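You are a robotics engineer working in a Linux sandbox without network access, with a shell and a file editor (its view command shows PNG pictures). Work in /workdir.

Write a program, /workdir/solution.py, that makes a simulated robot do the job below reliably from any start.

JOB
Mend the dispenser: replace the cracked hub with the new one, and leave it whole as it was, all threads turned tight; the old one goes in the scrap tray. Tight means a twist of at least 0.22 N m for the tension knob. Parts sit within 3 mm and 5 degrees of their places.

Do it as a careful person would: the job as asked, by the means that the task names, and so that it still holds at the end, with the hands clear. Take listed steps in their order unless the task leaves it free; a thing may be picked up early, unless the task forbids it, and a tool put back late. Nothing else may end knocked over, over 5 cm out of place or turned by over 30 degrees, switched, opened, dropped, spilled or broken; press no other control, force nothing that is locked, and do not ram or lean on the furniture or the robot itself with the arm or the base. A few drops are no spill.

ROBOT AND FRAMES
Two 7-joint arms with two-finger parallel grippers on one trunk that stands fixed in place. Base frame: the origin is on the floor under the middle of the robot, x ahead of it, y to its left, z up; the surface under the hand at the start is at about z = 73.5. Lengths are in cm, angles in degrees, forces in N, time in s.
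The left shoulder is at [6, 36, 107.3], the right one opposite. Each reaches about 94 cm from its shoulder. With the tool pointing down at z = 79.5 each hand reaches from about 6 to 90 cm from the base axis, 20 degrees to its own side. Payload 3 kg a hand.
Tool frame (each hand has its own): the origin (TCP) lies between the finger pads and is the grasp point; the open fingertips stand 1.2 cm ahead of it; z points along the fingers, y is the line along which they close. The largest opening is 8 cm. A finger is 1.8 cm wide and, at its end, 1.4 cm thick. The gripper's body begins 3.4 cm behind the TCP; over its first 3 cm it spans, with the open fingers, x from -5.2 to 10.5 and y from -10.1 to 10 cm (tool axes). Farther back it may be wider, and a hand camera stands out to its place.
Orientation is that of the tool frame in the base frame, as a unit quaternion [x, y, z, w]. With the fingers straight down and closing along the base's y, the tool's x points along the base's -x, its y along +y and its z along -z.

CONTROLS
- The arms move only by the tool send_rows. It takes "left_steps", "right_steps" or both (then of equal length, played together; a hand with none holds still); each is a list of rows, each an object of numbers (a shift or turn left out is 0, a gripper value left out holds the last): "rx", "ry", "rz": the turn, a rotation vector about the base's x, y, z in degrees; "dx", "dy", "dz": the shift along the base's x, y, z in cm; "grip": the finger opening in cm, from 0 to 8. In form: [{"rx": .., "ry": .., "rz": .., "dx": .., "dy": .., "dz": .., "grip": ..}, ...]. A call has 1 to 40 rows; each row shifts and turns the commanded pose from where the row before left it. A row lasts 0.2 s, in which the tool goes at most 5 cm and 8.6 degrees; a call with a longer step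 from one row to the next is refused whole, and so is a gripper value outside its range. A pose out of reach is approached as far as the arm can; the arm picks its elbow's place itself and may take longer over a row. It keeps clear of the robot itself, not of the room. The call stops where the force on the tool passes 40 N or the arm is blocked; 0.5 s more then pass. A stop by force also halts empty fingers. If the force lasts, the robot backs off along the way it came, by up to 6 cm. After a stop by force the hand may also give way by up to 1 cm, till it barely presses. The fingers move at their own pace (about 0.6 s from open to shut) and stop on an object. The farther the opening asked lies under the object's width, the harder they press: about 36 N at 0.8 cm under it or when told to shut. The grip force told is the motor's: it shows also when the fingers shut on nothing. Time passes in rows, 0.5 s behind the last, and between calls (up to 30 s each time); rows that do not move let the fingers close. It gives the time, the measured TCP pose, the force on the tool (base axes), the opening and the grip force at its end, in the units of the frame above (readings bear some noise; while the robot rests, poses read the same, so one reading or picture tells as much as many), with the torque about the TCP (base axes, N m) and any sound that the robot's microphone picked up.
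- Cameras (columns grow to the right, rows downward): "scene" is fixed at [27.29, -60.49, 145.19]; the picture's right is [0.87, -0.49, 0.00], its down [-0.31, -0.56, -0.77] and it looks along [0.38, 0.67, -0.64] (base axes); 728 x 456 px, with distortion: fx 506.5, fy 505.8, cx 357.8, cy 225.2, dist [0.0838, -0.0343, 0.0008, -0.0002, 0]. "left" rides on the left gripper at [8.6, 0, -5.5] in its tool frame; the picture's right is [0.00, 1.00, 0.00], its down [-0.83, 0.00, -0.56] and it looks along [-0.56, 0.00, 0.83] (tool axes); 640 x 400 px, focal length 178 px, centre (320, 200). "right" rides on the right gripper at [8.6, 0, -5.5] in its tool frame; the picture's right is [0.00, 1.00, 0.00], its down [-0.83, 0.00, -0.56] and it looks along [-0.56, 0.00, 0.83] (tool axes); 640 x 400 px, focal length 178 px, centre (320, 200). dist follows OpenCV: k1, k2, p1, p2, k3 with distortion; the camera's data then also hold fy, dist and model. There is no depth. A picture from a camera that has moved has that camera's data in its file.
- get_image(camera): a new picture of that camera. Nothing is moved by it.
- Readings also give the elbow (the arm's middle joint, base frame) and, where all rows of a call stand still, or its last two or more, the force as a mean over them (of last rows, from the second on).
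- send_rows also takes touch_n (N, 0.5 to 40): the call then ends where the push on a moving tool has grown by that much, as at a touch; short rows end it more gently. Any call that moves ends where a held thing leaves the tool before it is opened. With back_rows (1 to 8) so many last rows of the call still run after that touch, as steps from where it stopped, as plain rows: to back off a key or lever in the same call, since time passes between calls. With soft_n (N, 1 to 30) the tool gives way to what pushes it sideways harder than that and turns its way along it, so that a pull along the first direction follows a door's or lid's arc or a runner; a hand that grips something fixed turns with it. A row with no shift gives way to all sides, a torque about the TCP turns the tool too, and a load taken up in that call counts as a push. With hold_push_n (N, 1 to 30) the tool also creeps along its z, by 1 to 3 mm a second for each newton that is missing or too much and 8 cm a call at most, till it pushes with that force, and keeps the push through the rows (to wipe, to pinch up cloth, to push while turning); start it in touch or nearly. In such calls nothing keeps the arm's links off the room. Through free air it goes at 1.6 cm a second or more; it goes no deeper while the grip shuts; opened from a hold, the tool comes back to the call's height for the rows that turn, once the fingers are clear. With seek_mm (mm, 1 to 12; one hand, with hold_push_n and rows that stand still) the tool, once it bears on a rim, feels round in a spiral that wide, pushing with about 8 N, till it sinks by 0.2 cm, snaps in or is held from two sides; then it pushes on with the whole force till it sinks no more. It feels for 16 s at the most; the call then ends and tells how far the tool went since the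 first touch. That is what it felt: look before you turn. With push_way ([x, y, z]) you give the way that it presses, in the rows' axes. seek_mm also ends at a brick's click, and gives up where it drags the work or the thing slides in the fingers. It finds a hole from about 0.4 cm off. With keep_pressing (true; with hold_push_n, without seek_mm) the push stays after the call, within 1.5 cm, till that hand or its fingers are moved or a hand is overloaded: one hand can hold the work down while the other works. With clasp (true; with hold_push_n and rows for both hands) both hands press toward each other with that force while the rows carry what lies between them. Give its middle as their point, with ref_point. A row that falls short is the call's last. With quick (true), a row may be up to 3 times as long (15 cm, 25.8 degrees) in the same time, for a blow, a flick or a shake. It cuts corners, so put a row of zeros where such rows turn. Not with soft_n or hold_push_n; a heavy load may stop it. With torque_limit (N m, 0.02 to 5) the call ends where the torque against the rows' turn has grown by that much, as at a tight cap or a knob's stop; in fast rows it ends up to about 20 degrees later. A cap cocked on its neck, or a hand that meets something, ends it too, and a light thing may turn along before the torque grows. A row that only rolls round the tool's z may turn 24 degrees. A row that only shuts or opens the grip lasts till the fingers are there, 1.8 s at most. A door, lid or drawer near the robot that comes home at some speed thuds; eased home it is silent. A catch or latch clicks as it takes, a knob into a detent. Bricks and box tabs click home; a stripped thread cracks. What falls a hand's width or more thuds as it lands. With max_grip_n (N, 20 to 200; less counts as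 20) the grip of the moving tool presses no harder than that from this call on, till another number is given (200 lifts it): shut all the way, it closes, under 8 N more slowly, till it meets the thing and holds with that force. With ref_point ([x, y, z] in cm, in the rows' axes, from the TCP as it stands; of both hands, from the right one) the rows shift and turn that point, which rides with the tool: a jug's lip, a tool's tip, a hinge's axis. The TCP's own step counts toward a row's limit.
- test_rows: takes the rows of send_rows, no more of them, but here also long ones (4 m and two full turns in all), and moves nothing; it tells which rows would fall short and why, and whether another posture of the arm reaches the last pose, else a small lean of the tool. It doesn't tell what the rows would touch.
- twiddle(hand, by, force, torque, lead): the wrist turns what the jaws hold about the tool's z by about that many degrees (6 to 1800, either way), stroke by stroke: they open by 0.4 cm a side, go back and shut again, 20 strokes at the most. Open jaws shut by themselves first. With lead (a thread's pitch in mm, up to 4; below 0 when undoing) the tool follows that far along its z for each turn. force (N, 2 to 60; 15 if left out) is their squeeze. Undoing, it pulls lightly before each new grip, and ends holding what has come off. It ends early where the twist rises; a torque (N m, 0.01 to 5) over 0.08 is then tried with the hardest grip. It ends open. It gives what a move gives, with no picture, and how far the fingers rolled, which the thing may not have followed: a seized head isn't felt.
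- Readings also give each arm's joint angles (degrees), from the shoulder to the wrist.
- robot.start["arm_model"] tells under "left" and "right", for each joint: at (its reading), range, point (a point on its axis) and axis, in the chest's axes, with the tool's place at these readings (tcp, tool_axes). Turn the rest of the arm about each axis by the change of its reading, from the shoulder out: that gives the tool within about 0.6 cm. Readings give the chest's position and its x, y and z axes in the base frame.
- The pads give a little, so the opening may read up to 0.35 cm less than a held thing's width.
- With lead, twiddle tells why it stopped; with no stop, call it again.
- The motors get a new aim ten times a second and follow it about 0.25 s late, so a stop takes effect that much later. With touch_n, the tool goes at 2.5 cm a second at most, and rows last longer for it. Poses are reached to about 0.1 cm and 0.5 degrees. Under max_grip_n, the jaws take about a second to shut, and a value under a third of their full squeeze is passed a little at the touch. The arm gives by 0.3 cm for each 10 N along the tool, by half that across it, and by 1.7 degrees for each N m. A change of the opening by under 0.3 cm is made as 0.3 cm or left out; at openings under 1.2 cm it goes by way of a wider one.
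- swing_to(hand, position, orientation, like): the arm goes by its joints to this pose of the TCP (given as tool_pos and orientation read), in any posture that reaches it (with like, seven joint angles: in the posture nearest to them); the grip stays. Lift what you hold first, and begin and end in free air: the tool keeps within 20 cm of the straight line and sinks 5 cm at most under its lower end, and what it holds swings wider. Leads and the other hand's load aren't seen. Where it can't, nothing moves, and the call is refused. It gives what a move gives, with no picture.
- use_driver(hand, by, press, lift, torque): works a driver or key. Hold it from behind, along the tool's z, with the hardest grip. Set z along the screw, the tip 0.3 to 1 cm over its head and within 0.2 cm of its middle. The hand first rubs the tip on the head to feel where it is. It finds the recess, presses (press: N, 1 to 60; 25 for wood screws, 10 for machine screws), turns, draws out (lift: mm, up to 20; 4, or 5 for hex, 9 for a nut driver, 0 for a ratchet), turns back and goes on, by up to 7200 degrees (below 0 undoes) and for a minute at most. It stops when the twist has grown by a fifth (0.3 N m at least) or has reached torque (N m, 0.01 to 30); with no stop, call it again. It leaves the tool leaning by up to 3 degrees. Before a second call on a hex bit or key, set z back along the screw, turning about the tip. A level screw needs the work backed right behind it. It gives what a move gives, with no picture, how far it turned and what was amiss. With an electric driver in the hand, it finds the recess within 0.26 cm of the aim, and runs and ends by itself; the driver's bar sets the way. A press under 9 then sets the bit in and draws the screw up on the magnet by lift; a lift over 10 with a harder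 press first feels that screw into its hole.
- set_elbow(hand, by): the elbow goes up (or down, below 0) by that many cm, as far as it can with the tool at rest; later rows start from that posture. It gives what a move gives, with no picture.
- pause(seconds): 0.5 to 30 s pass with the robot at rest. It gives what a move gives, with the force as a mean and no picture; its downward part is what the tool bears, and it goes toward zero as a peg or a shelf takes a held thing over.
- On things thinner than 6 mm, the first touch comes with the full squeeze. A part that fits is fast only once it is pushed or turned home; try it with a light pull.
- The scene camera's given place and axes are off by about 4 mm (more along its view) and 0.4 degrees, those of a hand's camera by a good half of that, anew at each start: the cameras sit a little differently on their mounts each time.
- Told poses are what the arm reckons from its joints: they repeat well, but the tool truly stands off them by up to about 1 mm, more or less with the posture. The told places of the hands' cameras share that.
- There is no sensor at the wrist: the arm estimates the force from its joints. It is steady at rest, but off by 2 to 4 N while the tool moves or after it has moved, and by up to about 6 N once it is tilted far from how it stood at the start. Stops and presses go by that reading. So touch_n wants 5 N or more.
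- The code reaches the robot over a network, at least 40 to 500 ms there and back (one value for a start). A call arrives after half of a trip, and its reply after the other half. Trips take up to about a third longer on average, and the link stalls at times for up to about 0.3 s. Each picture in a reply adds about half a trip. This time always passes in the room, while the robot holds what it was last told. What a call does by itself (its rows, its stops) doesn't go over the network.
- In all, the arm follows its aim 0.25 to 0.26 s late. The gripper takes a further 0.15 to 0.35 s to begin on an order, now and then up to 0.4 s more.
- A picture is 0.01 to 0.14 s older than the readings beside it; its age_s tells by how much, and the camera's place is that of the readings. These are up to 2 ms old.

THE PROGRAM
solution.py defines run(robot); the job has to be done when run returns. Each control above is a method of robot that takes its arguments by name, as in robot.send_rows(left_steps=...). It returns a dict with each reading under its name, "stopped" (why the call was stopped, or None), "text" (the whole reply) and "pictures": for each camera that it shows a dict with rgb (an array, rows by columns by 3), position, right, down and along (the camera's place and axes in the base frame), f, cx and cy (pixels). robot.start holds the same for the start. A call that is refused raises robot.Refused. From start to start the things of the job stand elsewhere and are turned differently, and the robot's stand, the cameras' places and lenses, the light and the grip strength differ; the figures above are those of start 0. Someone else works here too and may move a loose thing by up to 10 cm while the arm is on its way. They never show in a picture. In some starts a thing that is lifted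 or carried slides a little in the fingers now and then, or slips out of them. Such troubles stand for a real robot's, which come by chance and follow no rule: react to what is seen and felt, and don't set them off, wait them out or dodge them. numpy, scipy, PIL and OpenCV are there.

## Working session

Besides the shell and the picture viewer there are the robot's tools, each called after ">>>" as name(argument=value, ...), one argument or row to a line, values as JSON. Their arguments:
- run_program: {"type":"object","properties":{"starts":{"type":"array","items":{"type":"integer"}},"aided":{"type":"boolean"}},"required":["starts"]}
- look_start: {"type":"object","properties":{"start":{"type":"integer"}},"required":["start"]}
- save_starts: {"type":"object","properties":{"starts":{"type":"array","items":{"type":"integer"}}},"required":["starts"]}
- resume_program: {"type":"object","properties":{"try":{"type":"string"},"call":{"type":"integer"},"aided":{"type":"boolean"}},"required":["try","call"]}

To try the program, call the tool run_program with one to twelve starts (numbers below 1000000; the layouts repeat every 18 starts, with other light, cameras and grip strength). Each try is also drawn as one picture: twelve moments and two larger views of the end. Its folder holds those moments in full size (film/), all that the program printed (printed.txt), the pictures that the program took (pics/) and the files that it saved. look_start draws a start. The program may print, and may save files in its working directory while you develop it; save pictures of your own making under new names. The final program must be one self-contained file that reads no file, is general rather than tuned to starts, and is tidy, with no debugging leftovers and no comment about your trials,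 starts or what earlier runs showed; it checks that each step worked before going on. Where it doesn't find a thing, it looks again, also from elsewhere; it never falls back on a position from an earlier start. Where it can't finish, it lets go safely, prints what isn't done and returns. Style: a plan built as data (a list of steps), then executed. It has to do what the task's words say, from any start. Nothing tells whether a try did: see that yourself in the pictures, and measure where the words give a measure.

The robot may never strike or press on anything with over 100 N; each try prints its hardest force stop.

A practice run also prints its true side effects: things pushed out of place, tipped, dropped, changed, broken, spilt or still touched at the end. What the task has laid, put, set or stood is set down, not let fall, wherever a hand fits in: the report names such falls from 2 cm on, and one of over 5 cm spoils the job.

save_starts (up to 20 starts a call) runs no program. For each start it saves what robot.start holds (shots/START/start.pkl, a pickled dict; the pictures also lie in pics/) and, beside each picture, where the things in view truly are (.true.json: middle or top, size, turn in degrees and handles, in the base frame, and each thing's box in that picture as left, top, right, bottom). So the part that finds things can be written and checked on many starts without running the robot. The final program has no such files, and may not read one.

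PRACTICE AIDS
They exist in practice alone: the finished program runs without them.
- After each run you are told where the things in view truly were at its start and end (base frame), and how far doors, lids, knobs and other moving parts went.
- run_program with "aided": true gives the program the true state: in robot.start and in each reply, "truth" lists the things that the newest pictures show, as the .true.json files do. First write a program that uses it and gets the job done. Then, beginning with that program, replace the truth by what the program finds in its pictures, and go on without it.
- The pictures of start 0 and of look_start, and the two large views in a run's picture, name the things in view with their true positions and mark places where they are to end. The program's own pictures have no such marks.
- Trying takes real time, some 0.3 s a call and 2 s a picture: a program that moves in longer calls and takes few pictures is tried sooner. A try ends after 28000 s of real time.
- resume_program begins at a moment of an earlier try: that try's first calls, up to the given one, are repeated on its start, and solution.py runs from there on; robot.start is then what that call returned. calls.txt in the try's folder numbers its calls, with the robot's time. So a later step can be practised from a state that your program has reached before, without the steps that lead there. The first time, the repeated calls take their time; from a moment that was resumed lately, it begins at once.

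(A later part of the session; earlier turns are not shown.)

```bash
cd /workdir; cat src/10_geom.py src/20_arm.py
```

```text
import copy
from collections import defaultdict, namedtuple
from itertools import product

import cv2
import numpy as np
from scipy.spatial.transform import Rotation

UP = np.array([0.0, 0.0, 1.0])
TABLE = 73.5
ROD_TIP = 19.6
HOVER = TABLE + 33


# ---------------------------------------------------------------- geometry

def unit(v):
    v = np.asarray(v, float)
    return v / np.maximum(np.linalg.norm(v, axis=-1, keepdims=True), 1e-9)


def heading(degrees):
    return np.array([np.cos(np.radians(degrees)), np.sin(np.radians(degrees)), 0.0])


def bearing(v):
    return float(np.degrees(np.arctan2(v[1], v[0])))


def wrapped(degrees):
    return (degrees + 180) % 360 - 180


def angle_between(a, b):
    return float(np.degrees(np.arccos(np.clip(unit(a) @ unit(b), -1, 1))))


def ramp(x, low, high):
    return np.clip((x - low) / (high - low), 0, 1)


def turn(vector):
    """Rotation matrix of a rotation vector in radians."""
    return Rotation.from_rotvec(vector).as_matrix()


def turn_between(a, b):
    """The shortest rotation that takes direction a to direction b."""
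    return turn(unit(np.cross(a, b)) * np.radians(angle_between(a, b)))


def at_height(p, z):
    return np.array([p[0], p[1], z], float)


def tool_axes(azimuth, tilt):
    """Jaws level, camera on the azimuth's side, fingers leaning that way by tilt from straight down."""
    ahead, t = heading(azimuth), np.radians(tilt)
    z = ahead * np.sin(t) - UP * np.cos(t)
    x = ahead * np.cos(t) + UP * np.sin(t)
    return np.column_stack([x, np.cross(z, x), z])


class Pose:
    """A position with its axes as columns, or a stack of them."""

    def __init__(self, position, axes):
        self.position, self.axes = np.asarray(position, float), np.asarray(axes, float)

    @staticmethod
    def stack(poses):
        return Pose([p.position for p in poses], [p.axes for p in poses])

    def __getitem__(self, index):
        return Pose(self.position[index], self.axes[index])

    @property
    def azimuth(self):
        return bearing(np.cross(UP, self.axes[:, 1]))

    def shifted(self, shift):
        return Pose(self.position + shift, self.axes)

    def backed(self, by):
        return self.shifted(-by * self.axes[..., 2])

    def raised_to(self, z):
        return self.shifted(np.maximum(z - self.position[..., 2], 0)[..., None] * UP)

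    def outer(self, local):
        """A pose given in this frame, in the base frame."""
        return Pose(self.position + self.axes @ local.position, self.axes @ local.axes)

    def inner(self, pose):
        """A pose given in the base frame, in this frame."""
        return Pose((pose.position - self.position) @ self.axes, self.axes.T @ pose.axes)

    def place(self, spheres):
        """Spheres (x, y, z, radius) given in this frame, in the base frame."""
        centres = spheres[:, :3] @ np.swapaxes(self.axes, -1, -2) + self.position[..., None, :]
        return np.concatenate([centres, np.broadcast_to(spheres[:, 3:], centres.shape[:-1] + (1,))], -1)

    def way_to(self, other):
        """The shift and the rotation vector that lead to another pose."""
        return other.position - self.position, Rotation.from_matrix(other.axes @ np.swapaxes(self.axes, -1, -2)).as_rotvec()

    def distance_to(self, other):
        """How far another pose is, in cm and in degrees."""
        shift, spin = (np.linalg.norm(v, axis=-1) for v in self.way_to(other))
        return shift, np.degrees(spin)

    def towards(self, other, share):
        shift, spin = self.way_to(other)
        return Pose(self.position + shift * share, turn(spin * share) @ self.axes)

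    def steps_to(self, other, step, degrees):
        """Evenly spaced poses up to another one."""
        shift, angle = self.distance_to(other)
        count = int(np.ceil(max(shift.max() / step, angle.max() / degrees, 1)))
        return [self.towards(other, k / count) for k in range(1, count + 1)]


# ---------------------------------------------------------------- model of an arm

def hand_spheres(opening):
    """Spheres (x, y, z, radius) in the tool frame that cover the hand, its camera and the flange."""
    s = [(0, y, -5.5, 2.2) for y in np.linspace(-8.3, 8.3, 9)]
    s += [(0, y, -8.8, 2.8) for y in np.linspace(-7.6, 7.6, 7)]
    s += [(x, y, -3.6, 0.2) for x in (-1.6, 1.6) for y in np.linspace(-9.6, 9.6, 9)]
    s += [(-5.1, y, -4.6, 0.1) for y in (-1.5, 0, 1.5)]
    s += [(x, y, z, 0.7) for x, z in ((-3.2, -5.2), (-4.5, -5.2), (-4.5, -6.4), (-4.5, -7.6)) for y in (-0.9, 0.9)]
    s += [(9.3, 0, -6.7, 1.9), (6.3, 0, -7.9, 0.8), (4, 0, -8.9, 0.8)]
    s += [(0, 0, -14, 5.0)]
    for side in (-1, 1):
        s += [(-1.5, 6 * side, -12.5, 2.4), (1.5, 6 * side, -12.5, 2.4), (0, 9 * side, -10.5, 1.8)]
        s += [(x, side * (opening / 2 + 0.7), 0.5, 0.7) for x in (-0.3, 0.3)] + [(0, side * (opening / 2 + 1.8), -2.2, 1.1)]
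    return np.array(s, float)


def finger_spheres(opening):
    """Spheres in the tool frame that cover the fingers as the hand's own camera sees them."""
    shape = [(x, 0.75, z, 0.75) for x in (-0.4, 0.4) for z in (0.7, -0.3)]
    shape += [(x, y, z, 0.9) for x in (-0.4, 0.5) for y, z in ((1.3, -0.3), (1.8, -1.3), (2.2, -2.2), (2.3, -3.1), (3.0, -3.1))]
    return np.array([(x, side * (opening / 2 + y), z, r) for side in (-1, 1) for x, y, z, r in shape])


class Arm:
    """Kinematics and rough shape of one arm; all methods work on stacks of postures (degrees)."""

    def __init__(self, model, chest, chest_axes):
        frame = np.array(chest_axes, float).T
        self.zero = np.array(model["at"], float)
        self.low, self.high = np.array(model["range"], float).T
        self.points = np.array(model["point"]) @ frame.T + chest
        self.axes = unit(np.array(model["axis"]) @ frame.T)
        self.tcp = frame @ model["tcp"] + chest
        self.tool = Rotation.from_matrix(frame @ np.array(model["tool_axes"]).T).as_matrix()
        self.shoulder = self.points[0]
        self.cross = np.array([np.cross(np.eye(3), a) for a in self.axes])
        self.links, self.spheres = self._cover()

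    def _cover(self):
        shoulder, elbow, wrist = self.points[[1, 3, 4]]
        along = self.axes[4] * np.sign(self.axes[4] @ (wrist - elbow))
        side, down = -np.sign(shoulder[1]) * self.axes[5], self.tool[:, 2]
        out = unit((self.tcp - wrist) - down * (down @ (self.tcp - wrist)))
        cover = [(2, shoulder + (self.points[2] - shoulder) * k, 7.5) for k in (0, 0.35, 0.7)]
        cover += [(3, elbow + self.axes[3] * k, 7.0) for k in (-5, 5)]
        cover += [(4, wrist - along * a + side * b, r) for a, b, r in
                  ((31, 0, 6.5), (23, 0, 6.3), (17, 4.5, 5.5), (11, 8, 4.5), (5.5, 8.5, 4.5), (0, 7.5, 5.4), (0, 3.5, 5.4))]
        cover += [(5, wrist + out * a + down * b, r) for a, b, r in
                  ((0, 0, 5.6), (4.5, 0, 5.6), (8.8, 2, 5.0), (8.8, -3.8, 5.3))]
        return np.array([c[0] for c in cover]), np.array([[*c[1], c[2]] for c in cover])

    def chain(self, q):
        """Rotation and shift of every link against the posture that the model was given in."""
        angle = np.radians(np.atleast_2d(q) - self.zero)[..., None, None]
        each = np.eye(3) + np.sin(angle) * self.cross + (1 - np.cos(angle)) * (self.cross @ self.cross)
        offset = self.points - np.einsum("njab,jb->nja", each, self.points)
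        rot, shift = each.copy(), offset.copy()
        for j in range(1, 7):
            shift[:, j] = shift[:, j - 1] + np.einsum("nab,nb->na", rot[:, j - 1], offset[:, j])
            rot[:, j] = rot[:, j - 1] @ each[:, j]
        return rot, shift

    def pose(self, q):
        rot, shift = self.chain(q)
        return Pose(rot[:, 6] @ self.tcp + shift[:, 6], rot[:, 6] @ self.tool)

    def body(self, q):
        """Spheres that cover the links, shaped (postures, spheres, 4)."""
        rot, shift = self.chain(q)
        centres = np.einsum("nsab,sb->nsa", rot[:, self.links], self.spheres[:, :3]) + shift[:, self.links]
        return np.concatenate([centres, np.broadcast_to(self.spheres[:, 3:], centres.shape[:2] + (1,))], 2)

    def bulk(self, body, poses):
        """Of the spheres of the body those beyond the elbow, with a few large ones for the hand."""
        hand = np.array([(0, -5, -7, 6), (0, 5, -7, 6), (6, 0, -7, 5), (0, 0, -2, 4)], float)
        return np.concatenate([body[:, self.links > 3], poses.place(hand)], 1)

    def column(self):
        """Spheres that cover the column on which the shoulder sits."""
        return np.array([[*(self.shoulder - UP * down), 8.5] for down in (0, 9, 18, 27)])

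    def slack(self, q):
        """Degrees left to the nearest end of a joint's range."""
        return np.minimum(q - self.low, self.high - q).min(-1)

    def solve(self, q, poses, rounds=3, relax=0.0):
        """Least joint motion from q to the poses, and what is left of the way (cm).

        With relax the elbow also drifts to where the joints are furthest from their ends.
        """
        q = np.array(np.atleast_2d(q), float)
        for k in range(rounds + 1):
            rot, shift = self.chain(q)
            tcp = rot[:, 6] @ self.tcp + shift[:, 6]
            way, twist = Pose(tcp, rot[:, 6] @ self.tool).way_to(poses)
            miss = np.concatenate([way, 30 * twist], 1)
            if k == rounds:
                return q, np.linalg.norm(miss, axis=1)
            axis = np.einsum("njab,jb->nja", rot, self.axes)
            point = np.einsum("njab,jb->nja", rot, self.points) + shift
            jac = np.concatenate([np.cross(axis, tcp[:, None] - point), 30 * axis], 2)
            inverse = jac @ np.linalg.inv(jac.transpose(0, 2, 1) @ jac + 0.5 * np.eye(6))
            step = np.einsum("nja,na->nj", inverse, miss)
            if relax and k < rounds - 3:
                off = (2 * q - self.low - self.high) / (self.high - self.low)
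                pull = -relax * (off ** 3 + off * np.array([0.2, 0, 0.7, 0, 0, 0, 0]))
                step += pull - np.einsum("nja,na->nj", inverse, np.einsum("nja,nj->na", jac, pull))
            step /= np.maximum(1, np.abs(step).max(1, keepdims=True) / 0.4)
            q = np.clip(q + np.degrees(step), self.low, self.high)
```

```bash
cd /workdir; cat src/30_things.py src/50_hand.py
```

```text
# ---------------------------------------------------------------- the things

def lathe(*profile):
    """Points on a convex turned piece, from (radius, height) pairs."""
    a = np.linspace(0, 2 * np.pi, 56, endpoint=False)
    return np.vstack([np.column_stack([r * np.cos(a), r * np.sin(a), np.full(a.size, z)]) for r, z in profile])


def six_lobes(*profile):
    """Points on a piece with six rounded corners, from (radius, height) pairs."""
    a = np.radians(np.add.outer(np.arange(0, 360, 60), [-6.7, 0, 6.7]).ravel())
    return np.vstack([np.column_stack([r * np.cos(a), r * np.sin(a), np.full(a.size, z)]) for r, z in profile])


def rounded_box(length, width, height, radius):
    points = lathe((radius, 0), (radius, height))
    points[:, :2] += np.sign(points[:, :2]) * (np.array([length, width]) / 2 - radius)
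    return points


class Thing:
    """A thing of known shape. Its origin is the middle of its underside, its z its axis as assembled.

    pieces: convex point sets that make up what is seen of it; solids: cylinders (radius, bottom, top)
    that contain it; bore: radius of its hole; rests: the tilts at which it can lie on the table;
    spins: for a thing that is not round, the turns about its axis from which to start fitting it.
    place says what bears it: "table", "tray", "rod", "roll" or "hand"; or it is "lost".
    mirages: spots where it seemed to be from afar, but was not.
    """

    def __init__(self, name, colour, pieces, solids=(), bore=0.0, rests=(0,), spins=()):
        self.name, self.colour, self.pieces, self.solids = name, colour, pieces, solids
        self.bore, self.rests, self.spins = bore, rests, spins
        self.height = max(p[:, 2].max() for p in pieces)
        self.radius = max(np.hypot(p[:, 0], p[:, 1]).max() for p in pieces)
        self.position, self.axes = None, np.eye(3)
        self.place, self.mirages = "table", []

    @property
    def pose(self):
        return Pose(self.position, self.axes)

    @property
    def axis(self):
        return self.axes[:, 2]

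    @property
    def middle(self):
        return self.point(self.height / 2)

    @property
    def tilt(self):
        return angle_between(self.axis, UP)

    def point(self, height):
        return self.position + self.axis * height

    def at(self, position, axes=None):
        """A copy at another pose."""
        other = copy.copy(self)
        other.position, other.axes = np.array(position, float), self.axes if axes is None else axes
        return other

    def on(self, place):
        """A copy that something else bears."""
        other = copy.copy(self)
        other.place = place
        return other

    def reversed(self):
        """A copy turned end for end."""
        return self.at(self.point(self.height), self.axes * [1, -1, -1])

    def resting(self, middle, tilt=0.0, azimuth=0.0, floor=TABLE):
        """A copy that lies on the floor under middle, its axis leaning by tilt towards azimuth."""
        axes = turn(UP * np.radians(azimuth)) @ turn([0, np.radians(tilt), 0])
        lowest = min((p @ axes[2]).min() for p in self.pieces)
        return self.at(at_height(middle - axes[:, 2] * self.height / 2, floor - lowest), axes)

    def adopt(self, other):
        self.position, self.axes = other.position, other.axes

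    def surfaces(self):
        return [p @ self.axes.T + self.position for p in self.pieces]

    def blockers(self):
        return self.surfaces()

    def floor(self, point):
        """The height at which something rests that comes down on it at that point."""
        return TABLE

    def distance(self, points):
        """Signed distance of points from it."""
        local = (points - self.position) @ self.axes
        across, along = np.hypot(local[..., 0], local[..., 1]), local[..., 2]
        return np.min([outside(across - r, np.abs(along - (a + b) / 2) - (b - a) / 2) for r, a, b in self.solids], 0)


def outside(*gaps):
    """Signed distance from a solid, from the signed distances to its sides."""
    gaps = np.array(gaps)
    return np.linalg.norm(np.maximum(gaps, 0), axis=0) + np.minimum(gaps.max(0), 0)


# How the jaws take a part: the angle between the fingers and its axis, the height on its axis,
# how far ahead of the TCP that point lies, and the part's width there.
Grasp = namedtuple("Grasp", "angle height ahead width")


class Part(Thing):
    """A part that goes on the rod.

    seat: height of its underside over the table when fitted; fitting: the grasp that passes along the rod;
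    waists: heights and widths at which it is taken when not upright; leans: tilts, besides its rests,
    at which it may be let go, as it then tips to the nearest rest; inspected: whether its rest is known for sure.
    """

    def __init__(self, *shape, seat, fitting, waists, leans=()):
        super().__init__(*shape)
        self.seat, self.fitting, self.waists, self.leans = seat, fitting, waists, self.rests + leans
        self.place, self.inspected = "rod", False

    def nearest_rest(self, tilt):
        return min(self.rests, key=lambda rest: abs(rest - tilt))

    def spheres(self):
        """Spheres in its own frame that cover it."""
        centres = np.vstack([lathe(*[(radius - 0.4, z) for z in np.linspace(low + 0.4, top - 0.4, int((top - low) / 1.5) + 2)])[::7]
                             for radius, low, top in self.solids])
        return np.column_stack([centres, np.full(len(centres), 0.5)])


class Plug(Part):
    """The plug, whose cone can't be seen while it sits in the roll."""
    IN_ROLL = 5.6

    def surfaces(self):
        return super().surfaces()[self.place in ("roll", "rod"):]


class Roll(Part):
    """The roll, whose outline takes in the plug while that sits in it."""
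    CAP = lathe((2.8, 7.6), (2.8, 8.6))
    plug = None

    def surfaces(self):
        return super().surfaces() + [self.CAP @ self.axes.T + self.position] * (self.plug.place == "roll")


class Foot(Thing):
    ROD = lathe(*[(0.5, z) for z in np.linspace(1.2, ROD_TIP, 12)])[::4]

    def blockers(self):
        return self.surfaces() + [self.ROD @ self.axes.T + self.position]

    def floor(self, point):
        return TABLE + self.height * (np.linalg.norm((point - self.position)[:2]) < self.radius)


class Tray(Thing):
    HALF, FLOOR = np.array([7.0, 6.0]), 0.4

    def distance(self, points):
        """Signed distance of points from its thin walls, less a margin."""
        local = (points - self.position) @ self.axes
        gaps = np.abs(local[..., :2]) - self.HALF
        wall = np.abs(outside(gaps[..., 0], gaps[..., 1]) + 0.2) - 0.2
        return outside(wall, local[..., 2] - self.height) - 0.4

    def holds(self, point):
        return bool(np.all(np.abs((point - self.position) @ self.axes) < [*self.HALF, self.height + 1]))

    def floor(self, point):
        return TABLE + self.FLOOR * self.holds(point)


class Leaflet(Thing):
    """The leaning board. Its origin is the middle of its lower edge and its x points behind it."""
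    HALF, LEAN, TOP, DEPTH = 21.0, 14.0, 26.3, 19.3

    def __init__(self):
        board = np.array([[k * self.LEAN, y, k * self.TOP] for k in np.linspace(0, 1, 8)
                          for y in np.linspace(-self.HALF, self.HALF, 10)])
        super().__init__("leaflet", "paper", [board])

    def distance(self, points):
        x, y, z = np.moveaxis((points - self.position) @ self.axes, -1, 0)
        front = (z * self.LEAN - x * self.TOP) / np.hypot(self.LEAN, self.TOP)
        return outside(np.maximum(np.maximum(front, z - self.TOP), x - self.DEPTH), np.abs(y) - self.HALF)

    def screens(self, eye, points):
        """Whether the board stands between the eye and each of the points."""
        e, p = (eye - self.position) @ self.axes, (points - self.position) @ self.axes
        normal = np.array([-self.TOP, 0, self.LEAN])
        share = (e @ normal) / ((e - p) @ normal + 1e-9)
        hit = e + (p - e) * share[:, None]
        return (share > 0) & (share < 1) & (np.abs(hit[:, 1]) < self.HALF + 1) & (hit[:, 2] > -1) & (hit[:, 2] < self.TOP + 1)


def make_things():
    hub = [lathe((3, 0), (3, 1)), lathe((1.8, 1), (1.8, 2.2), (1.53, 3))], [(3, 0, 1), (1.8, 1, 3)], 0.58, (0, 125, 180)
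    hub_handling = dict(seat=1.7, fitting=Grasp(67, 2.55, 0.45, 3.55), waists=[(0.5, 5.95), (1.9, 3.55)], leans=(9, 26, 42, 55, 105))
    knob_head = np.vstack([six_lobes((1.95, 1.1), (2.19, 1.33), (2.19, 2.44)), lathe((1.81, 2.72))])
    things = [
        Leaflet(),
        Foot("foot", "blue", [lathe((6.5, 0), (6.5, 1.0), (6.35, 1.2))], [(6.5, 0, 1.2), (0.5, 0, ROD_TIP)]),
        Tray("tray", "black", [rounded_box(14, 12, 3.5, 1.2)], spins=(0,)),
        Part("new hub", "orange", *hub, **hub_handling),
        Part("cracked hub", "grey", *hub, **hub_handling),
        Roll("roll", "film", [lathe((2.7, 0), (2.7, 7.6))], [(2.7, 0, 7.6)], 0.0, (0, 90),
             seat=2.7, fitting=Grasp(78, 6.4, 0.3, 5.3), waists=[(height, 5.3) for height in (1.3, 4.8, 6.3)]),
        Plug("plug", "dark", [lathe((1.53, 0), (1.8, 0.8), (1.8, 2)), lathe((2.8, 2), (2.8, 3))],
             [(1.8, 0, 2), (2.8, 2, 3)], 0.58, (0, 58, 180),
             seat=8.3, fitting=Grasp(67, 2.7, 0.45, 5.55), waists=[(1.2, 3.55), (2.5, 5.55)], leans=(10, 22, 76, 95)),
        Part("grip", "yellow", [lathe((1.7, 0), (1.7, 7.5))], [(1.7, 0, 7.5)], 0.68, (0, 90),
             seat=11.3, fitting=Grasp(0, 6.2, 0, 3.35), waists=[(height, 3.35) for height in (1.1, 4.8, 6.4)]),
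        Part("knob", "red", [lathe((1.17, 0), (1.17, 1.1)), knob_head],
             [(1.2, 0, 1.1), (2.2, 1.1, 2.7)], 0.0, (0, 47, 90, 180), (0, 20, 40),
             seat=18.8, fitting=Grasp(0, 2.3, 0, 4.1), waists=[(1.75, 4.1)], leans=(8, 18, 102)),
    ]
    things = {t.name: t for t in things}
    things["new hub"].place, things["plug"].place, things["roll"].plug = "table", "roll", things["plug"]
    return things


# ---------------------------------------------------------------- driving a hand

class Trouble(Exception):
    """Something went otherwise than it should have."""


class Hand:
    """One arm with its gripper, and the part that it holds.

    rest: the pose and posture in which it waits; shunned: poses that it has failed to reach;
    clear: whether its fingers are away from any part, so that it may rise straight up.
    """

    CAMERA = Pose([8.56, 0, -5.47], np.column_stack([[0, 1, 0], unit([-0.8268, 0, -0.5625]), unit([-0.5625, 0, 0.8268])]))

    def __init__(self, robot, side):
        start = robot.start
        self.robot, self.side = robot, side
        self.arm = Arm(start["arm_model"][side], np.array(start["chest position"]), start["chest axes"])
        self._read(start)
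        self.home, self.aim = self.q, self.pose
        self.rest, self.shunned = (self.pose, self.q), []
        self.load, self.grasp, self.held_width = None, None, 0.0
        self.parked, self.clear = False, True

    def _read(self, reply):
        self.q = np.array(reply[f"{self.side}_joint angles"])
        self.pose = Pose(reply[f"{self.side}_tool_pos"], Rotation.from_quat(reply[f"{self.side}_orientation"]).as_matrix())
        self.width = reply[f"{self.side}_gripper_width"]

    def _call(self, control, **arguments):
        try:
            reply = getattr(self.robot, control)(**arguments)
        except self.robot.Refused as refusal:
            self.aim = self.pose
            raise Trouble(f"{control} was refused: {refusal}") from None
        self._read(reply)
        self.parked = False
        shift, degrees = self.aim.distance_to(self.pose)
        self.aim = self.pose if reply["stopped"] or shift > 0.2 or degrees > 1.2 else self.aim.towards(self.pose, 0.4)
        return reply

    def fail(self, pose, what):
        self.shunned.append(pose)
        raise Trouble(f"the {self.side} arm {what}")

    def spheres(self):
        return np.vstack([self.arm.body(self.q)[0], self.pose.place(hand_spheres(self.width))])

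    def take_pose_from(self, picture):
        """The camera's told pose is steadier than the tool's reading."""
        self.pose = camera_pose(picture).outer(self.CAMERA.inner(Pose(np.zeros(3), np.eye(3))))
        self.aim = self.aim.towards(self.pose, 0.6)

    def move(self, *poses, step=2.5, degrees=6.0, grip=None, **limits):
        """Go in straight lines through the poses; returns whether one of the limits ended the move."""
        path, last = [], self.aim
        for pose in poses:
            path += [last] * (2 * bool(path)) + last.steps_to(pose, step, degrees)
            last = pose
        for first in range(0, len(path), 40):
            rows = []
            for pose in path[first:first + 40]:
                shift, spin = self.aim.way_to(pose)
                rows.append(dict(zip(("dx", "dy", "dz", "rx", "ry", "rz"), np.r_[shift, np.degrees(spin)].tolist())))
                self.aim = pose
            if grip is not None:
                rows[0]["grip"] = float(min(grip, 8))
            stopped = self._call("send_rows", **{f"{self.side}_steps": rows}, **limits)["stopped"]
            if stopped and "left the tool" in stopped:
                self._call("pause", seconds=1)
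                self.check_hold()
                raise Trouble(f"the load of the {self.side} hand has shifted")
            self.check_hold()
            if stopped:
                return True if limits else self.fail(self.pose, f"was {stopped}")
            shift, angle = self.pose.distance_to(pose)
            if shift > 1 or angle > 4:
                self.fail(pose, "fell short of its aim")
        return False

    def roll_to(self, wrist):
        """Roll the tool about its own axis until the last joint reads that angle."""
        by = np.radians(wrist - self.q[6]) * np.sign(self.arm.axes[6] @ self.arm.tool[:, 2])
        self.move(*[Pose(self.aim.position, self.aim.axes @ turn(UP * by * share)) for share in (0.5, 1)], degrees=8)

    def swing(self, pose, q):
        self.shunned.append(pose)
        stopped = self._call("swing_to", hand=self.side, position=pose.position.tolist(),
                             orientation=Rotation.from_matrix(pose.axes).as_quat().tolist(), like=q.tolist())["stopped"]
        if stopped:
            raise Trouble(f"the {self.side} arm was {stopped}")
        self.shunned.pop()

    def press_and_turn(self, by, step, **limits):
        """Roll the tool about its own axis while it bears down; returns whether a limit ended that."""
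        roll = dict(zip(("rx", "ry", "rz"), (self.aim.axes[:, 2] * np.copysign(step, by)).tolist()))
        rows = [{}] * 5 + [roll] * round(abs(by) / step)
        stopped = self._call("send_rows", **{f"{self.side}_steps": rows}, hold_push_n=20, **limits)["stopped"]
        self.aim = self.pose
        return bool(stopped)

    def twiddle(self, by, torque, lead):
        return self._call("twiddle", hand=self.side, by=by, force=30, torque=torque, lead=lead)

    def grip(self, width):
        self._call("send_rows", **{f"{self.side}_steps": [{"grip": float(min(width, 8))}]})

    def hold(self, part, width):
        """Shut the jaws on a part that should be that wide."""
        self.grip(0)
        if abs(self.width - width) > 0.55:
            raise Trouble(f"the jaws shut to {self.width:.1f} cm instead of {width:.1f} cm on the {part.name}")
        self.load, self.grasp, self.held_width = part, self.pose.inner(part.pose), self.width
        part.place = "hand"

    def check_hold(self):
        if self.load is None:
            return
        part = self.load
        part.adopt(self.pose.outer(self.grasp))
        if self.width < self.held_width - 1.2:
            self.load, part.place = None, "lost"
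            raise Trouble(f"the {part.name} has slipped out of the jaws")

    def release(self, place):
        self.load.place, self.load = place, None
        self.grip(self.held_width + 2)
```

```bash
cd /workdir; cat src/40_vision.py
```

```text
# ---------------------------------------------------------------- seeing

PALM_ROW = 345

# How much a pixel is like each colour, from its log ratios red/green (u) and blue/green (v) and its
# log brightness (w), all taken against the wood of the table.
COLOURS = {
    "wood": lambda u, v, w: ramp(-np.abs(u), -0.16, -0.08) * ramp(-np.abs(v), -0.2, -0.1),
    "blue": lambda u, v, w: ramp(v - u, 0.6, 0.9) * ramp(-u, 0.15, 0.3),
    "green": lambda u, v, w: ramp(-u - v, 0.08, 0.24) * ramp(-u, 0.15, 0.28),
    "yellow": lambda u, v, w: ramp(-v - 1.5 * np.maximum(u - 0.1, 0), 0.3, 0.55) * ramp(u, -0.25, -0.12),
    "orange": lambda u, v, w: ramp(u, 0.12, 0.24) * ramp(-v - 0.2 * u, -0.22, -0.1) * ramp(u + 0.2 * v, 0.02, 0.12),
    "red": lambda u, v, w: ramp(u, 0.15, 0.35) * ramp(v, -0.2, -0.05),
    "neutral": lambda u, v, w: ramp(v - u, 0.06, 0.19) * ramp(u - v, -0.85, -0.65) * ramp(u + v, -0.2, -0.1),
    "black": lambda u, v, w: COLOURS["neutral"](u, v, w) * ramp(-w, 0.15, 0.42),
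    "grey": lambda u, v, w: COLOURS["neutral"](u, v, w) * ramp(w, -0.7, -0.5),
    "pale": lambda u, v, w: COLOURS["neutral"](u, v, w) * ramp(w, -0.42, -0.22),
    "dark": lambda u, v, w: np.maximum(COLOURS["black"](u, v, w), ramp(-w, 0.7, 1.0)),
    "glare": lambda u, v, w: COLOURS["neutral"](u, v, w) * ramp(w, 0.15, 0.3),
    "film": lambda u, v, w: np.max([COLOURS[colour](u, v, w) for colour in ("green", "dark", "glare")], 0),
    "paper": lambda u, v, w: ramp(v - u, 0.12, 0.24) * ramp(w, -0.45, -0.2),
}


class View:
    """A picture with its camera. The spheres are parts of the robot that may hide things."""

    def __init__(self, picture, camera, spheres, mount=np.zeros(6), fingers=np.zeros((0, 4))):
        self.camera, self.fingers = camera, fingers
        self.rgb = np.ascontiguousarray(picture["rgb"][:None if camera == "scene" else PALM_ROW], np.float32)
        self.size = np.array(self.rgb.shape[1::-1])
        self.focal = np.array([picture["f"], picture.get("fy", picture["f"])])
        self.centre = np.array([picture["cx"], picture["cy"]])
        self.dist = np.array(picture.get("dist", np.zeros(5)), float)
        self.told = camera_pose(picture)
        self.remount(mount)
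        self.spheres = spheres[np.linalg.norm(spheres[:, :3] - self.eye, axis=1) > spheres[:, 3] + 2]
        self.maps = {}
        log = np.log(cv2.GaussianBlur(self.rgb, (0, 0), 0.7) + 8)
        tone = np.dstack([log[..., 0] - log[..., 1], log[..., 2] - log[..., 1], log.mean(2)])
        self.tone = tone - self._wood(tone)

    def remount(self, mount):
        """Shift and turn the camera against its told pose, in its own axes."""
        pose = self.told.outer(Pose(mount[:3], turn(mount[3:])))
        self.eye, self.axes = pose.position, pose.axes

    def _wood(self, tone):
        grid = np.stack(np.meshgrid(np.arange(35.0, 100, 1.5), np.arange(-45.0, 60, 1.5), TABLE), -1).reshape(-1, 3)
        uv = self.project(grid)
        seen = self.sample(tone, uv[self.inside(uv)])
        wood = np.array([0.19, -0.33, 4.97], np.float32)
        for reach in (0.2, 0.12, 0.07):
            near = seen[np.linalg.norm(seen[:, :2] - wood[:2], axis=1) < reach]
            if len(near) > 30:
                wood = np.median(near, 0)
        return wood

    def like(self, colour):
        if colour not in self.maps:
            self.maps[colour] = COLOURS[colour](*np.moveaxis(self.tone, 2, 0)).astype(np.float32)
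        return self.maps[colour]

    def like_thing(self, thing):
        """As like; in the tray, whose floor is a dark grey too, only a pale grey counts."""
        return self.like("pale" if (thing.colour, thing.place) == ("grey", "tray") else thing.colour)

    def depth(self, points):
        return (points - self.eye) @ self.axes[:, 2]

    def project(self, points):
        local = (points - self.eye) @ self.axes
        xy = local[..., :2] / np.maximum(local[..., 2:], 1e-3)
        if self.dist.any():
            k1, k2, p1, p2, k3 = self.dist
            x, y = xy[..., 0], xy[..., 1]
            r2 = np.minimum(x * x + y * y, 1.2)
            gain = 1 + r2 * (k1 + r2 * (k2 + r2 * k3))
            xy = np.stack([x * gain + 2 * p1 * x * y + p2 * (r2 + 2 * x * x),
                           y * gain + 2 * p2 * x * y + p1 * (r2 + 2 * y * y)], -1)
        return np.where(local[..., 2:] > 0.3, xy * self.focal + self.centre, -9999.0)

    def hit(self, pixel, z):
        """Where the ray through a pixel comes down to height z, or None."""
        xy = cv2.undistortPoints(((pixel - self.centre) / self.focal).reshape(1, 1, 2), np.eye(3), self.dist).ravel()
        ray = self.axes @ [xy[0], xy[1], 1]
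        reach = (z - self.eye[2]) / ray[2] if ray[2] < -0.05 else -1
        return self.eye + ray * reach if reach > 0 else None

    def inside(self, uv, margin=2):
        return np.all((uv > margin) & (uv < self.size - 1 - margin), -1)

    @staticmethod
    def sample(image, uv):
        """Values of an image at pixels of any shape (..., 2)."""
        flat = np.ascontiguousarray(uv, np.float32).reshape(-1, 2)
        padded = np.zeros((len(flat) // 256 + 1, 256, 2), np.float32)
        padded.reshape(-1, 2)[:len(flat)] = flat
        out = cv2.remap(image, padded, None, cv2.INTER_LINEAR, borderMode=cv2.BORDER_REPLICATE)
        return out.reshape((-1,) + image.shape[2:])[:len(flat)].reshape(uv.shape[:-1] + image.shape[2:])

    def hull(self, points):
        """Corners of the outline of a convex piece, as points and as pixels."""
        points = points[self.depth(points) > 0.5]
        if len(points) < 3:
            return None
        uv = self.project(points)
        order = cv2.convexHull(uv.astype(np.float32), returnPoints=False).ravel()
        return (points[order], uv[order]) if len(order) > 2 else None

    def hidden(self, points, middle, others):
        """Which points, of a thing with that middle, lie outside the picture or behind something."""
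        uv = self.project(points)
        out = ~self.inside(uv)
        rays, reach = unit(points - self.eye), np.linalg.norm(points - self.eye, axis=1)
        for spheres, limit in ((self.spheres, reach[:, None]), (self.fingers, np.inf)):
            to = spheres[:, :3] - self.eye
            along = rays @ to.T
            out |= ((along > 0) & (along < limit) & ((to * to).sum(1) - along ** 2 < spheres[:, 3] ** 2)).any(1)
        for other in others:
            if isinstance(other, Leaflet):
                out |= other.screens(self.eye, points)
            elif not (isinstance(other, Tray) and other.holds(middle)):
                for piece in other.blockers():
                    nearer = np.linalg.norm(piece.mean(0) - self.eye) < np.linalg.norm(middle - self.eye)
                    hull = self.hull(piece) if nearer else None
                    if hull is not None:
                        out |= (beyond(hull[1], uv) < 1.5) & (points[:, 2] < piece[:, 2].max() - 0.05)
        return out

    def outline(self, thing, count=72):
        """Points along a thing's outline, with their pixels, outward normals and their piece's middle pixel."""
        hulls = [h for h in map(self.hull, thing.surfaces()) if h is not None]
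        found = [(np.zeros((0, 3)),) + (np.zeros((0, 2)),) * 3]
        for hull in hulls:
            points, uv = (np.vstack([a, a[:1]]) for a in hull)
            edges = np.diff(uv, axis=0)
            lengths = np.linalg.norm(edges, axis=1) + 1e-9
            ends = np.cumsum(lengths)
            marks = (np.arange(count) + 0.5) / count * ends[-1]
            k = np.searchsorted(ends, marks)
            spots = points[k + 1] + (points[k] - points[k + 1]) * ((ends[k] - marks) / lengths[k])[:, None]
            pixels, middle = self.project(spots), (uv.min(0) + uv.max(0)) / 2
            normals = unit(edges[k, ::-1] * [1, -1])
            keep = np.ones(count, bool)
            for other in hulls:
                if other is not hull:
                    keep &= beyond(other[1], pixels) > 0.5
            found.append((spots[keep], pixels[keep], normals[keep], np.tile(middle, (keep.sum(), 1))))
        return [np.vstack(column) for column in zip(*found)]

    def match(self, thing, others):
        """How well a thing at its pose matches the picture (1 at best), and how much this view counts."""
        points, uv, normals, middles = self.outline(thing, 36)
        if len(points) < 8:
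            return 0.0, 0.0
        seen = ~self.hidden(points, thing.middle, others)
        width = self.focal[0] * 2 * thing.radius / max(self.depth(thing.middle), 1)
        if seen.mean() < 0.3 or width < 7:
            return 0.0, 0.0
        like, uv, normals, middles = self.like_thing(thing), uv[seen], normals[seen], middles[seen]
        within = self.sample(like, np.array([middles + (uv - middles) * k for k in (0.55, 0.8)])).mean()
        around = self.sample(like, uv + normals * (2 + 0.1 * width)).mean()
        return float(within - around), float(seen.mean() ** 2 * min(width / 25, 2))

    def edges(self, thing, others, reach, with_bore=False):
        """Edges near a thing's outline: its points, their normals, the edge pixels and their weights."""
        points, uv, normals, _ = self.outline(thing)
        is_bore = np.zeros(len(points), bool)
        if with_bore and thing.bore and thing.axis @ unit(self.eye - thing.point(thing.height)) > 0.3:
            rim = lathe((thing.bore, thing.height))[::2] @ thing.axes.T + thing.position
            pixels = self.project(rim)
            across = unit((np.roll(pixels, 1, 0) - np.roll(pixels, -1, 0))[:, ::-1] * [1, -1])
            across *= np.sign(((pixels.mean(0) - pixels) * across).sum(1))[:, None]
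            points, uv, normals = np.vstack([points, rim]), np.vstack([uv, pixels]), np.vstack([normals, across])
            is_bore = np.r_[is_bore, np.ones(len(rim), bool)]
        keep = ~self.hidden(points, thing.middle, others)
        points, uv, normals, is_bore = points[keep], uv[keep], normals[keep], is_bore[keep]
        steps = np.arange(-reach - 3, reach + 3.1, 0.5)
        lines = uv[:, None] + normals[:, None] * steps[:, None]
        colour, like = self.sample(self.rgb, lines), self.sample(self.like_thing(thing), lines)
        face = colour[is_bore, :3].mean(1, keepdims=True)
        change = np.linalg.norm(colour[is_bore] - face, axis=2) / (np.linalg.norm(face, axis=2) + 30)
        like[is_bore] = np.minimum.accumulate(1 - ramp(change, 0.05, 0.17), axis=1)
        spots = np.arange(6, len(steps) - 6)
        drop = sum(like[:, spots - k] - like[:, spots + k] for k in (2, 3, 4, 5)) / 4
        slope = np.linalg.norm(colour[:, spots + 1] - colour[:, spots - 1], axis=2)
        best = np.argmax(np.maximum(drop, 0) * np.sqrt(slope) * np.exp(-0.5 * (steps[spots] / reach) ** 2), 1)
        rows = np.arange(len(points))
        window = colour[rows[:, None], spots[best, None] + np.arange(-4, 5)]
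        gain = np.maximum(np.einsum("nkc,nc->nk", np.diff(window, axis=1), window[:, -1] - window[:, 0]), 0) ** 2
        offset = steps[spots[best]] + (gain @ np.arange(-1.75, 1.8, 0.5)) / (gain.sum(1) + 1e-9)
        return points, normals, uv + normals * offset[:, None], ramp(drop[rows, best], 0.15, 0.55)

    def misfit(self, points, normals, pixels):
        """Pixels by which the edges lie beyond the points, and the gradient of that for a shift of each point."""
        uv = self.project(points)
        gradient = np.stack([((self.project(points + d) - uv) * normals).sum(1) for d in np.eye(3) * 0.01], 1) * 100
        return ((pixels - uv) * normals).sum(1), gradient

    def blobs(self, thing):
        """Where the thing's middle would be for each patch of its colour that has about its size."""
        like = self.like("green") if isinstance(thing, Roll) else self.like_thing(thing)
        mask = cv2.morphologyEx((like > 0.4).astype(np.uint8), cv2.MORPH_OPEN, np.ones((2, 2), np.uint8))
        count, _, stats, centres = cv2.connectedComponentsWithStats(mask)
        out = []
        for k in np.flatnonzero(stats[:, 4] > 12):
            point = self.hit(centres[k] - 0.5, TABLE + min(thing.height / 2, thing.radius)) if k else None
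            if point is not None:
                area = stats[k, 4] * (self.depth(point) / self.focal[0]) ** 2
                if 0.2 < area / (thing.radius * (2.4 * thing.radius + 1.2 * thing.height)) < 4:
                    out.append(point)
        return out


def camera_pose(picture):
    axes = np.column_stack([picture["right"], picture["down"], picture["along"]])
    return Pose(picture["position"], Rotation.from_matrix(axes).as_matrix())


def beyond(corners, uv):
    """About how many pixels each of uv lies outside a convex outline (below 0 inside)."""
    normals = unit((np.roll(corners, -1, 0) - corners)[:, ::-1] * [1, -1])
    return (uv @ normals.T - (corners * normals).sum(1)).max(1)


def match(thing, views, others):
    """The match of a thing over several views, and how much they count together."""
    scores, weights = np.array([v.match(thing, others) for v in views]).T
    return float(scores @ weights / (weights.sum() + 1e-9)), float(weights.sum())


def fit(thing, views, others, slack, play=2.0, frame=np.eye(3), pivot=None, with_bore=False):
    """A copy of the thing, moved so that its outline lies on the edges in the views, and the share that does.

    slack: how far it may be expected to be shifted along (cm) and turned about (degrees) the frame's axes;
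    play: how far off (cm) its outline may be at first; pivot: the height on its axis about which it turns.
    """
    spread = np.r_[slack[:3], np.radians(slack[3:]), 0.4 * bool(thing.spins), 0.3] + 1e-5

    def refine(pose):
        moved, share = np.zeros(8), 0.0
        for share_of_play in (1, 1, 0.6, 0.35, 0.2, 0.1, 0, 0):
            centre = pose.point(pose.height / 2 if pivot is None else pivot)
            normal, right, good, count = np.diag(spread ** -2), -moved / spread ** 2, 0.0, 1e-9
            for view in views:
                reach = int(np.clip(share_of_play * play * view.focal[0] / max(view.depth(centre), 3), 2, 30))
                points, normals, pixels, weights = view.edges(pose, others, reach, with_bore and reach < 9)
                if len(points) < 6:
                    continue
                miss, gradient = view.misfit(points, normals, pixels)
                miss -= moved[7]
                lever = np.cross(points - centre, gradient)
                rows = np.column_stack([gradient @ frame, lever @ frame, lever @ pose.axis, np.ones(len(miss))])
                good, count = good + np.sum((weights > 0.3) * np.exp(-0.3 * miss ** 2)), count + len(miss)
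                weights = weights / (1 + (miss / (0.35 * reach)) ** 2) * (0.2 if view.camera == "scene" else 1)
                normal, right = normal + (rows.T * weights) @ rows, right + (rows.T * weights) @ miss
            step = np.linalg.solve(normal, right)
            moved, share = moved + step, good / count
            spin = turn(frame @ step[3:6] + pose.axis * step[6])
            pose = pose.at(centre + frame @ step[:3] + spin @ (pose.position - centre), spin @ pose.axes)
        return pose, share

    starts = [thing.at(thing.position, thing.axes @ turn(UP * np.radians(spin))) for spin in thing.spins or [0]]
    return max(map(refine, starts), key=lambda result: result[1])


def settle(thing, views, others, play=2.0):
    """Fit a thing that stands or lies on a level surface."""
    return fit(thing, views, others, (3, 3, 0, 0, 0, 25 if 10 < thing.tilt < 170 else 0), play)[0]


def fit_held(part, view, tool):
    """Fit a part between the jaws, where it can slide and pivot but hardly move along the line of closing.

    It is taken to have stayed as it was unless another pose fits clearly better.
    """
    pivot = np.clip((tool.position - part.position) @ part.axis, 0, part.height)
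    still = fit(part, [view], [], (0.2, 0.1, 0.2, 0.5, 1, 0.5), 0.25, tool.axes, pivot, True)
    slid = [fit(part.at(part.position + UP * z), [view], [], (0.6, 0.15, 0.6, 1, 6, 1), 1.0, tool.axes, pivot, True)
            for z in (0, -0.8, 0.8)]
    best = max(slid, key=lambda result: result[1])
    return best if best[1] > still[1] + 0.06 else still


def fit_mount(groups, views, others, doubt):
    """The shift and turn of a camera on its mount with which its views agree on where some things stand.

    The things of a group stand on one axis, which may be as far as doubt (cm) from where it is believed to be.
    """
    marks = [(g, thing) for g, group in enumerate(groups) for thing in group]
    spread = np.r_[[0.3] * 3, np.radians([0.35] * 3), [0.03] * 3 * len(views), [doubt] * 2 * len(groups), [0.3] * len(marks)]
    state = np.zeros(len(spread))
    for reach in (12, 8, 5, 3, 2, 2):
        normal, right = np.diag(spread ** -2), -state / spread ** 2
        for i, view in enumerate(views):
            view.remount(state[:6])
            stray = slice(6 + 3 * i, 9 + 3 * i)
            view.eye = view.eye + state[stray]
            for k, (g, thing) in enumerate(marks):
                shift, blur = 6 + 3 * len(views) + 2 * g + np.arange(2), k - len(marks)
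                thing = thing.at(thing.position + [*state[shift], 0])
                points, normals, pixels, weights = view.edges(thing, [o for o in others if o.name != thing.name], reach)
                miss, gradient = view.misfit(points, normals, pixels)
                miss -= state[blur]
                rows = np.zeros((len(miss), len(state)))
                rows[:, :3], rows[:, stray] = -gradient @ view.axes, -gradient
                rows[:, 3:6] = -np.cross(points - view.eye, gradient) @ view.axes
                rows[:, shift], rows[:, blur] = gradient[:, :2], 1
                weights = weights / (1 + (miss / (0.3 * reach)) ** 2)
                normal, right = normal + (rows.T * weights) @ rows, right + (rows.T * weights) @ miss
        state = state + np.linalg.solve(normal, right)
    for view in views:
        view.remount(state[:6])
    return state[:6]


def find_leaflet(leaflet, views):
    """The leaflet where the views show paper inside its edges, wood in front and its blue disc, or None."""
    def on_board(across, up):
        return np.column_stack([np.multiply(up, leaflet.LEAN), across, np.multiply(up, leaflet.TOP)])

    span, rise = np.linspace(-20, 20, 14), np.linspace(0.03, 0.4, 4)
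    probes = [("paper", on_board(np.tile(span, 3), np.repeat([0.025, 0.45, 0.86], 14)), 1.0),
              ("paper", on_board(np.repeat([-20.2, 20.2], 4), np.tile(rise, 2)), 0.5),
              ("wood", np.array([[x, y, 0] for x in (-1.2, -3) for y in span]), 1.0),
              ("wood", np.array([[x, y, 0] for x in (0, 2) for y in (-22.5, 22.5)]), 0.5),
              ("blue", on_board([-15.2, -15.2, -11.8, -18.6], [0.09, 0.33, 0.21, 0.21]), 0.7)]

    def score(poses):
        cos, sin = np.cos(np.radians(poses[:, 2:])), np.sin(np.radians(poses[:, 2:]))
        total = np.zeros(len(poses))
        for colour, (x, y, z), weight in ((c, p.T, w) for c, p, w in probes):
            points = np.stack([poses[:, :1] + cos * x - sin * y, poses[:, 1:2] + sin * x + cos * y, 0 * cos + z + TABLE], -1)
            for view in views:
                uv = view.project(points)
                total += weight * (view.sample(view.like(colour), uv) * view.inside(uv)).mean(1)
        return total / len(views) / sum(p[2] for p in probes)

    def grid(*axes):
        return np.stack(np.meshgrid(*axes), -1).reshape(-1, 3)

    poses = grid(np.arange(50.0, 115, 2), np.arange(-50.0, 60, 3), np.arange(-30.0, 31, 6))
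    for size in (1.0, 0.4):
        scores = np.concatenate([score(chunk) for chunk in np.array_split(poses, len(poses) // 4000 + 1)])
        around = grid(*[np.arange(-2, 3) * size * k for k in (1, 1.3, 2.5)])
        poses = (poses[np.argsort(-scores)[:8], None] + around).reshape(-1, 3)
    scores = score(poses)
    x, y, yaw = poses[np.argmax(scores)]
    return leaflet.at([x, y, TABLE], turn(UP * np.radians(yaw))) if scores.max() > 0.35 else None


def is_on_table(spot, view, others):
    """Whether a spot that a view shows lies on the tray, on the foot, or amid the table's wood and not behind the leaflet."""
    if any(isinstance(other, Leaflet) and other.screens(view.eye, spot[None])[0] for other in others):
        return False
    ring = view.project(np.array([at_height(spot + 8 * heading(a), TABLE) for a in range(0, 360, 20)]))
    wood = view.sample(view.like("wood"), ring[view.inside(ring)])
    return 25 < spot[0] < 110 and abs(spot[1]) < 85 and (wood.sum() > 2 or any(other.floor(spot) > TABLE for other in others))


def find(thing, views, others):
    """The thing lying anywhere on the table, the foot or the tray in any of its resting poses, or None."""
    spots = []
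    for view in views:
        for spot in view.blobs(thing):
            fresh = all(np.linalg.norm(spot - s) > 1.5 for s in spots) and all(np.linalg.norm(spot - s) > 4 for s in thing.mirages)
            if fresh and is_on_table(spot, view, others):
                spots.append(spot)
    guesses = []
    for spot in spots:
        poses = resting_poses(thing, spot, others)
        scores = [match(p, views, others) for p in poses[:1] + poses[1::4]]
        if max(s for s, _ in scores) > 0.15:
            guesses.append((max(s * min(w, 1) for s, w in scores), poses))
    guesses.sort(key=lambda g: -g[0])
    fitted = [best_fit(sorted(poses, key=lambda p: -match(p, views, others)[0])[:3] + poses[:1], views, others)
              for _, poses in guesses[:3]]
    pose, score = max(fitted, key=lambda f: f[1], default=(None, 0))
    if score > 0.4 and isinstance(thing, Part):
        pose, score = best_fit([pose] + resting_poses(thing, pose.middle, others), views, others, 1.2)
    return pose if score > 0.5 else None


def resting_poses(thing, spot, others):
    """The ways in which a thing can rest at a spot, the upright one first."""
    floor = max([TABLE] + [other.floor(spot) for other in others if isinstance(thing, Part)])
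    return [thing.resting(spot, tilt, azimuth, floor) for tilt in thing.rests
            for azimuth in (range(0, 360, 30) if tilt % 180 else range(0, 180, 30) if isinstance(thing, Tray) else [0])]


def best_fit(poses, views, others, play=2.0):
    """Of several poses of a thing, the one that fits the views best, and its match; in doubt the upright one."""
    results = []
    for pose in poses:
        pose = settle(pose, views, others, play)
        score, weight = match(pose, views, others)
        share = fit(pose, views, others, np.zeros(6), 0)[1]
        results.append((0.5 * score + share + 0.12 * (pose.tilt < 10) / max(weight, 0.5), pose, score * min(1, weight / 0.4)))
    return max(results, key=lambda r: r[0])[1:]
```

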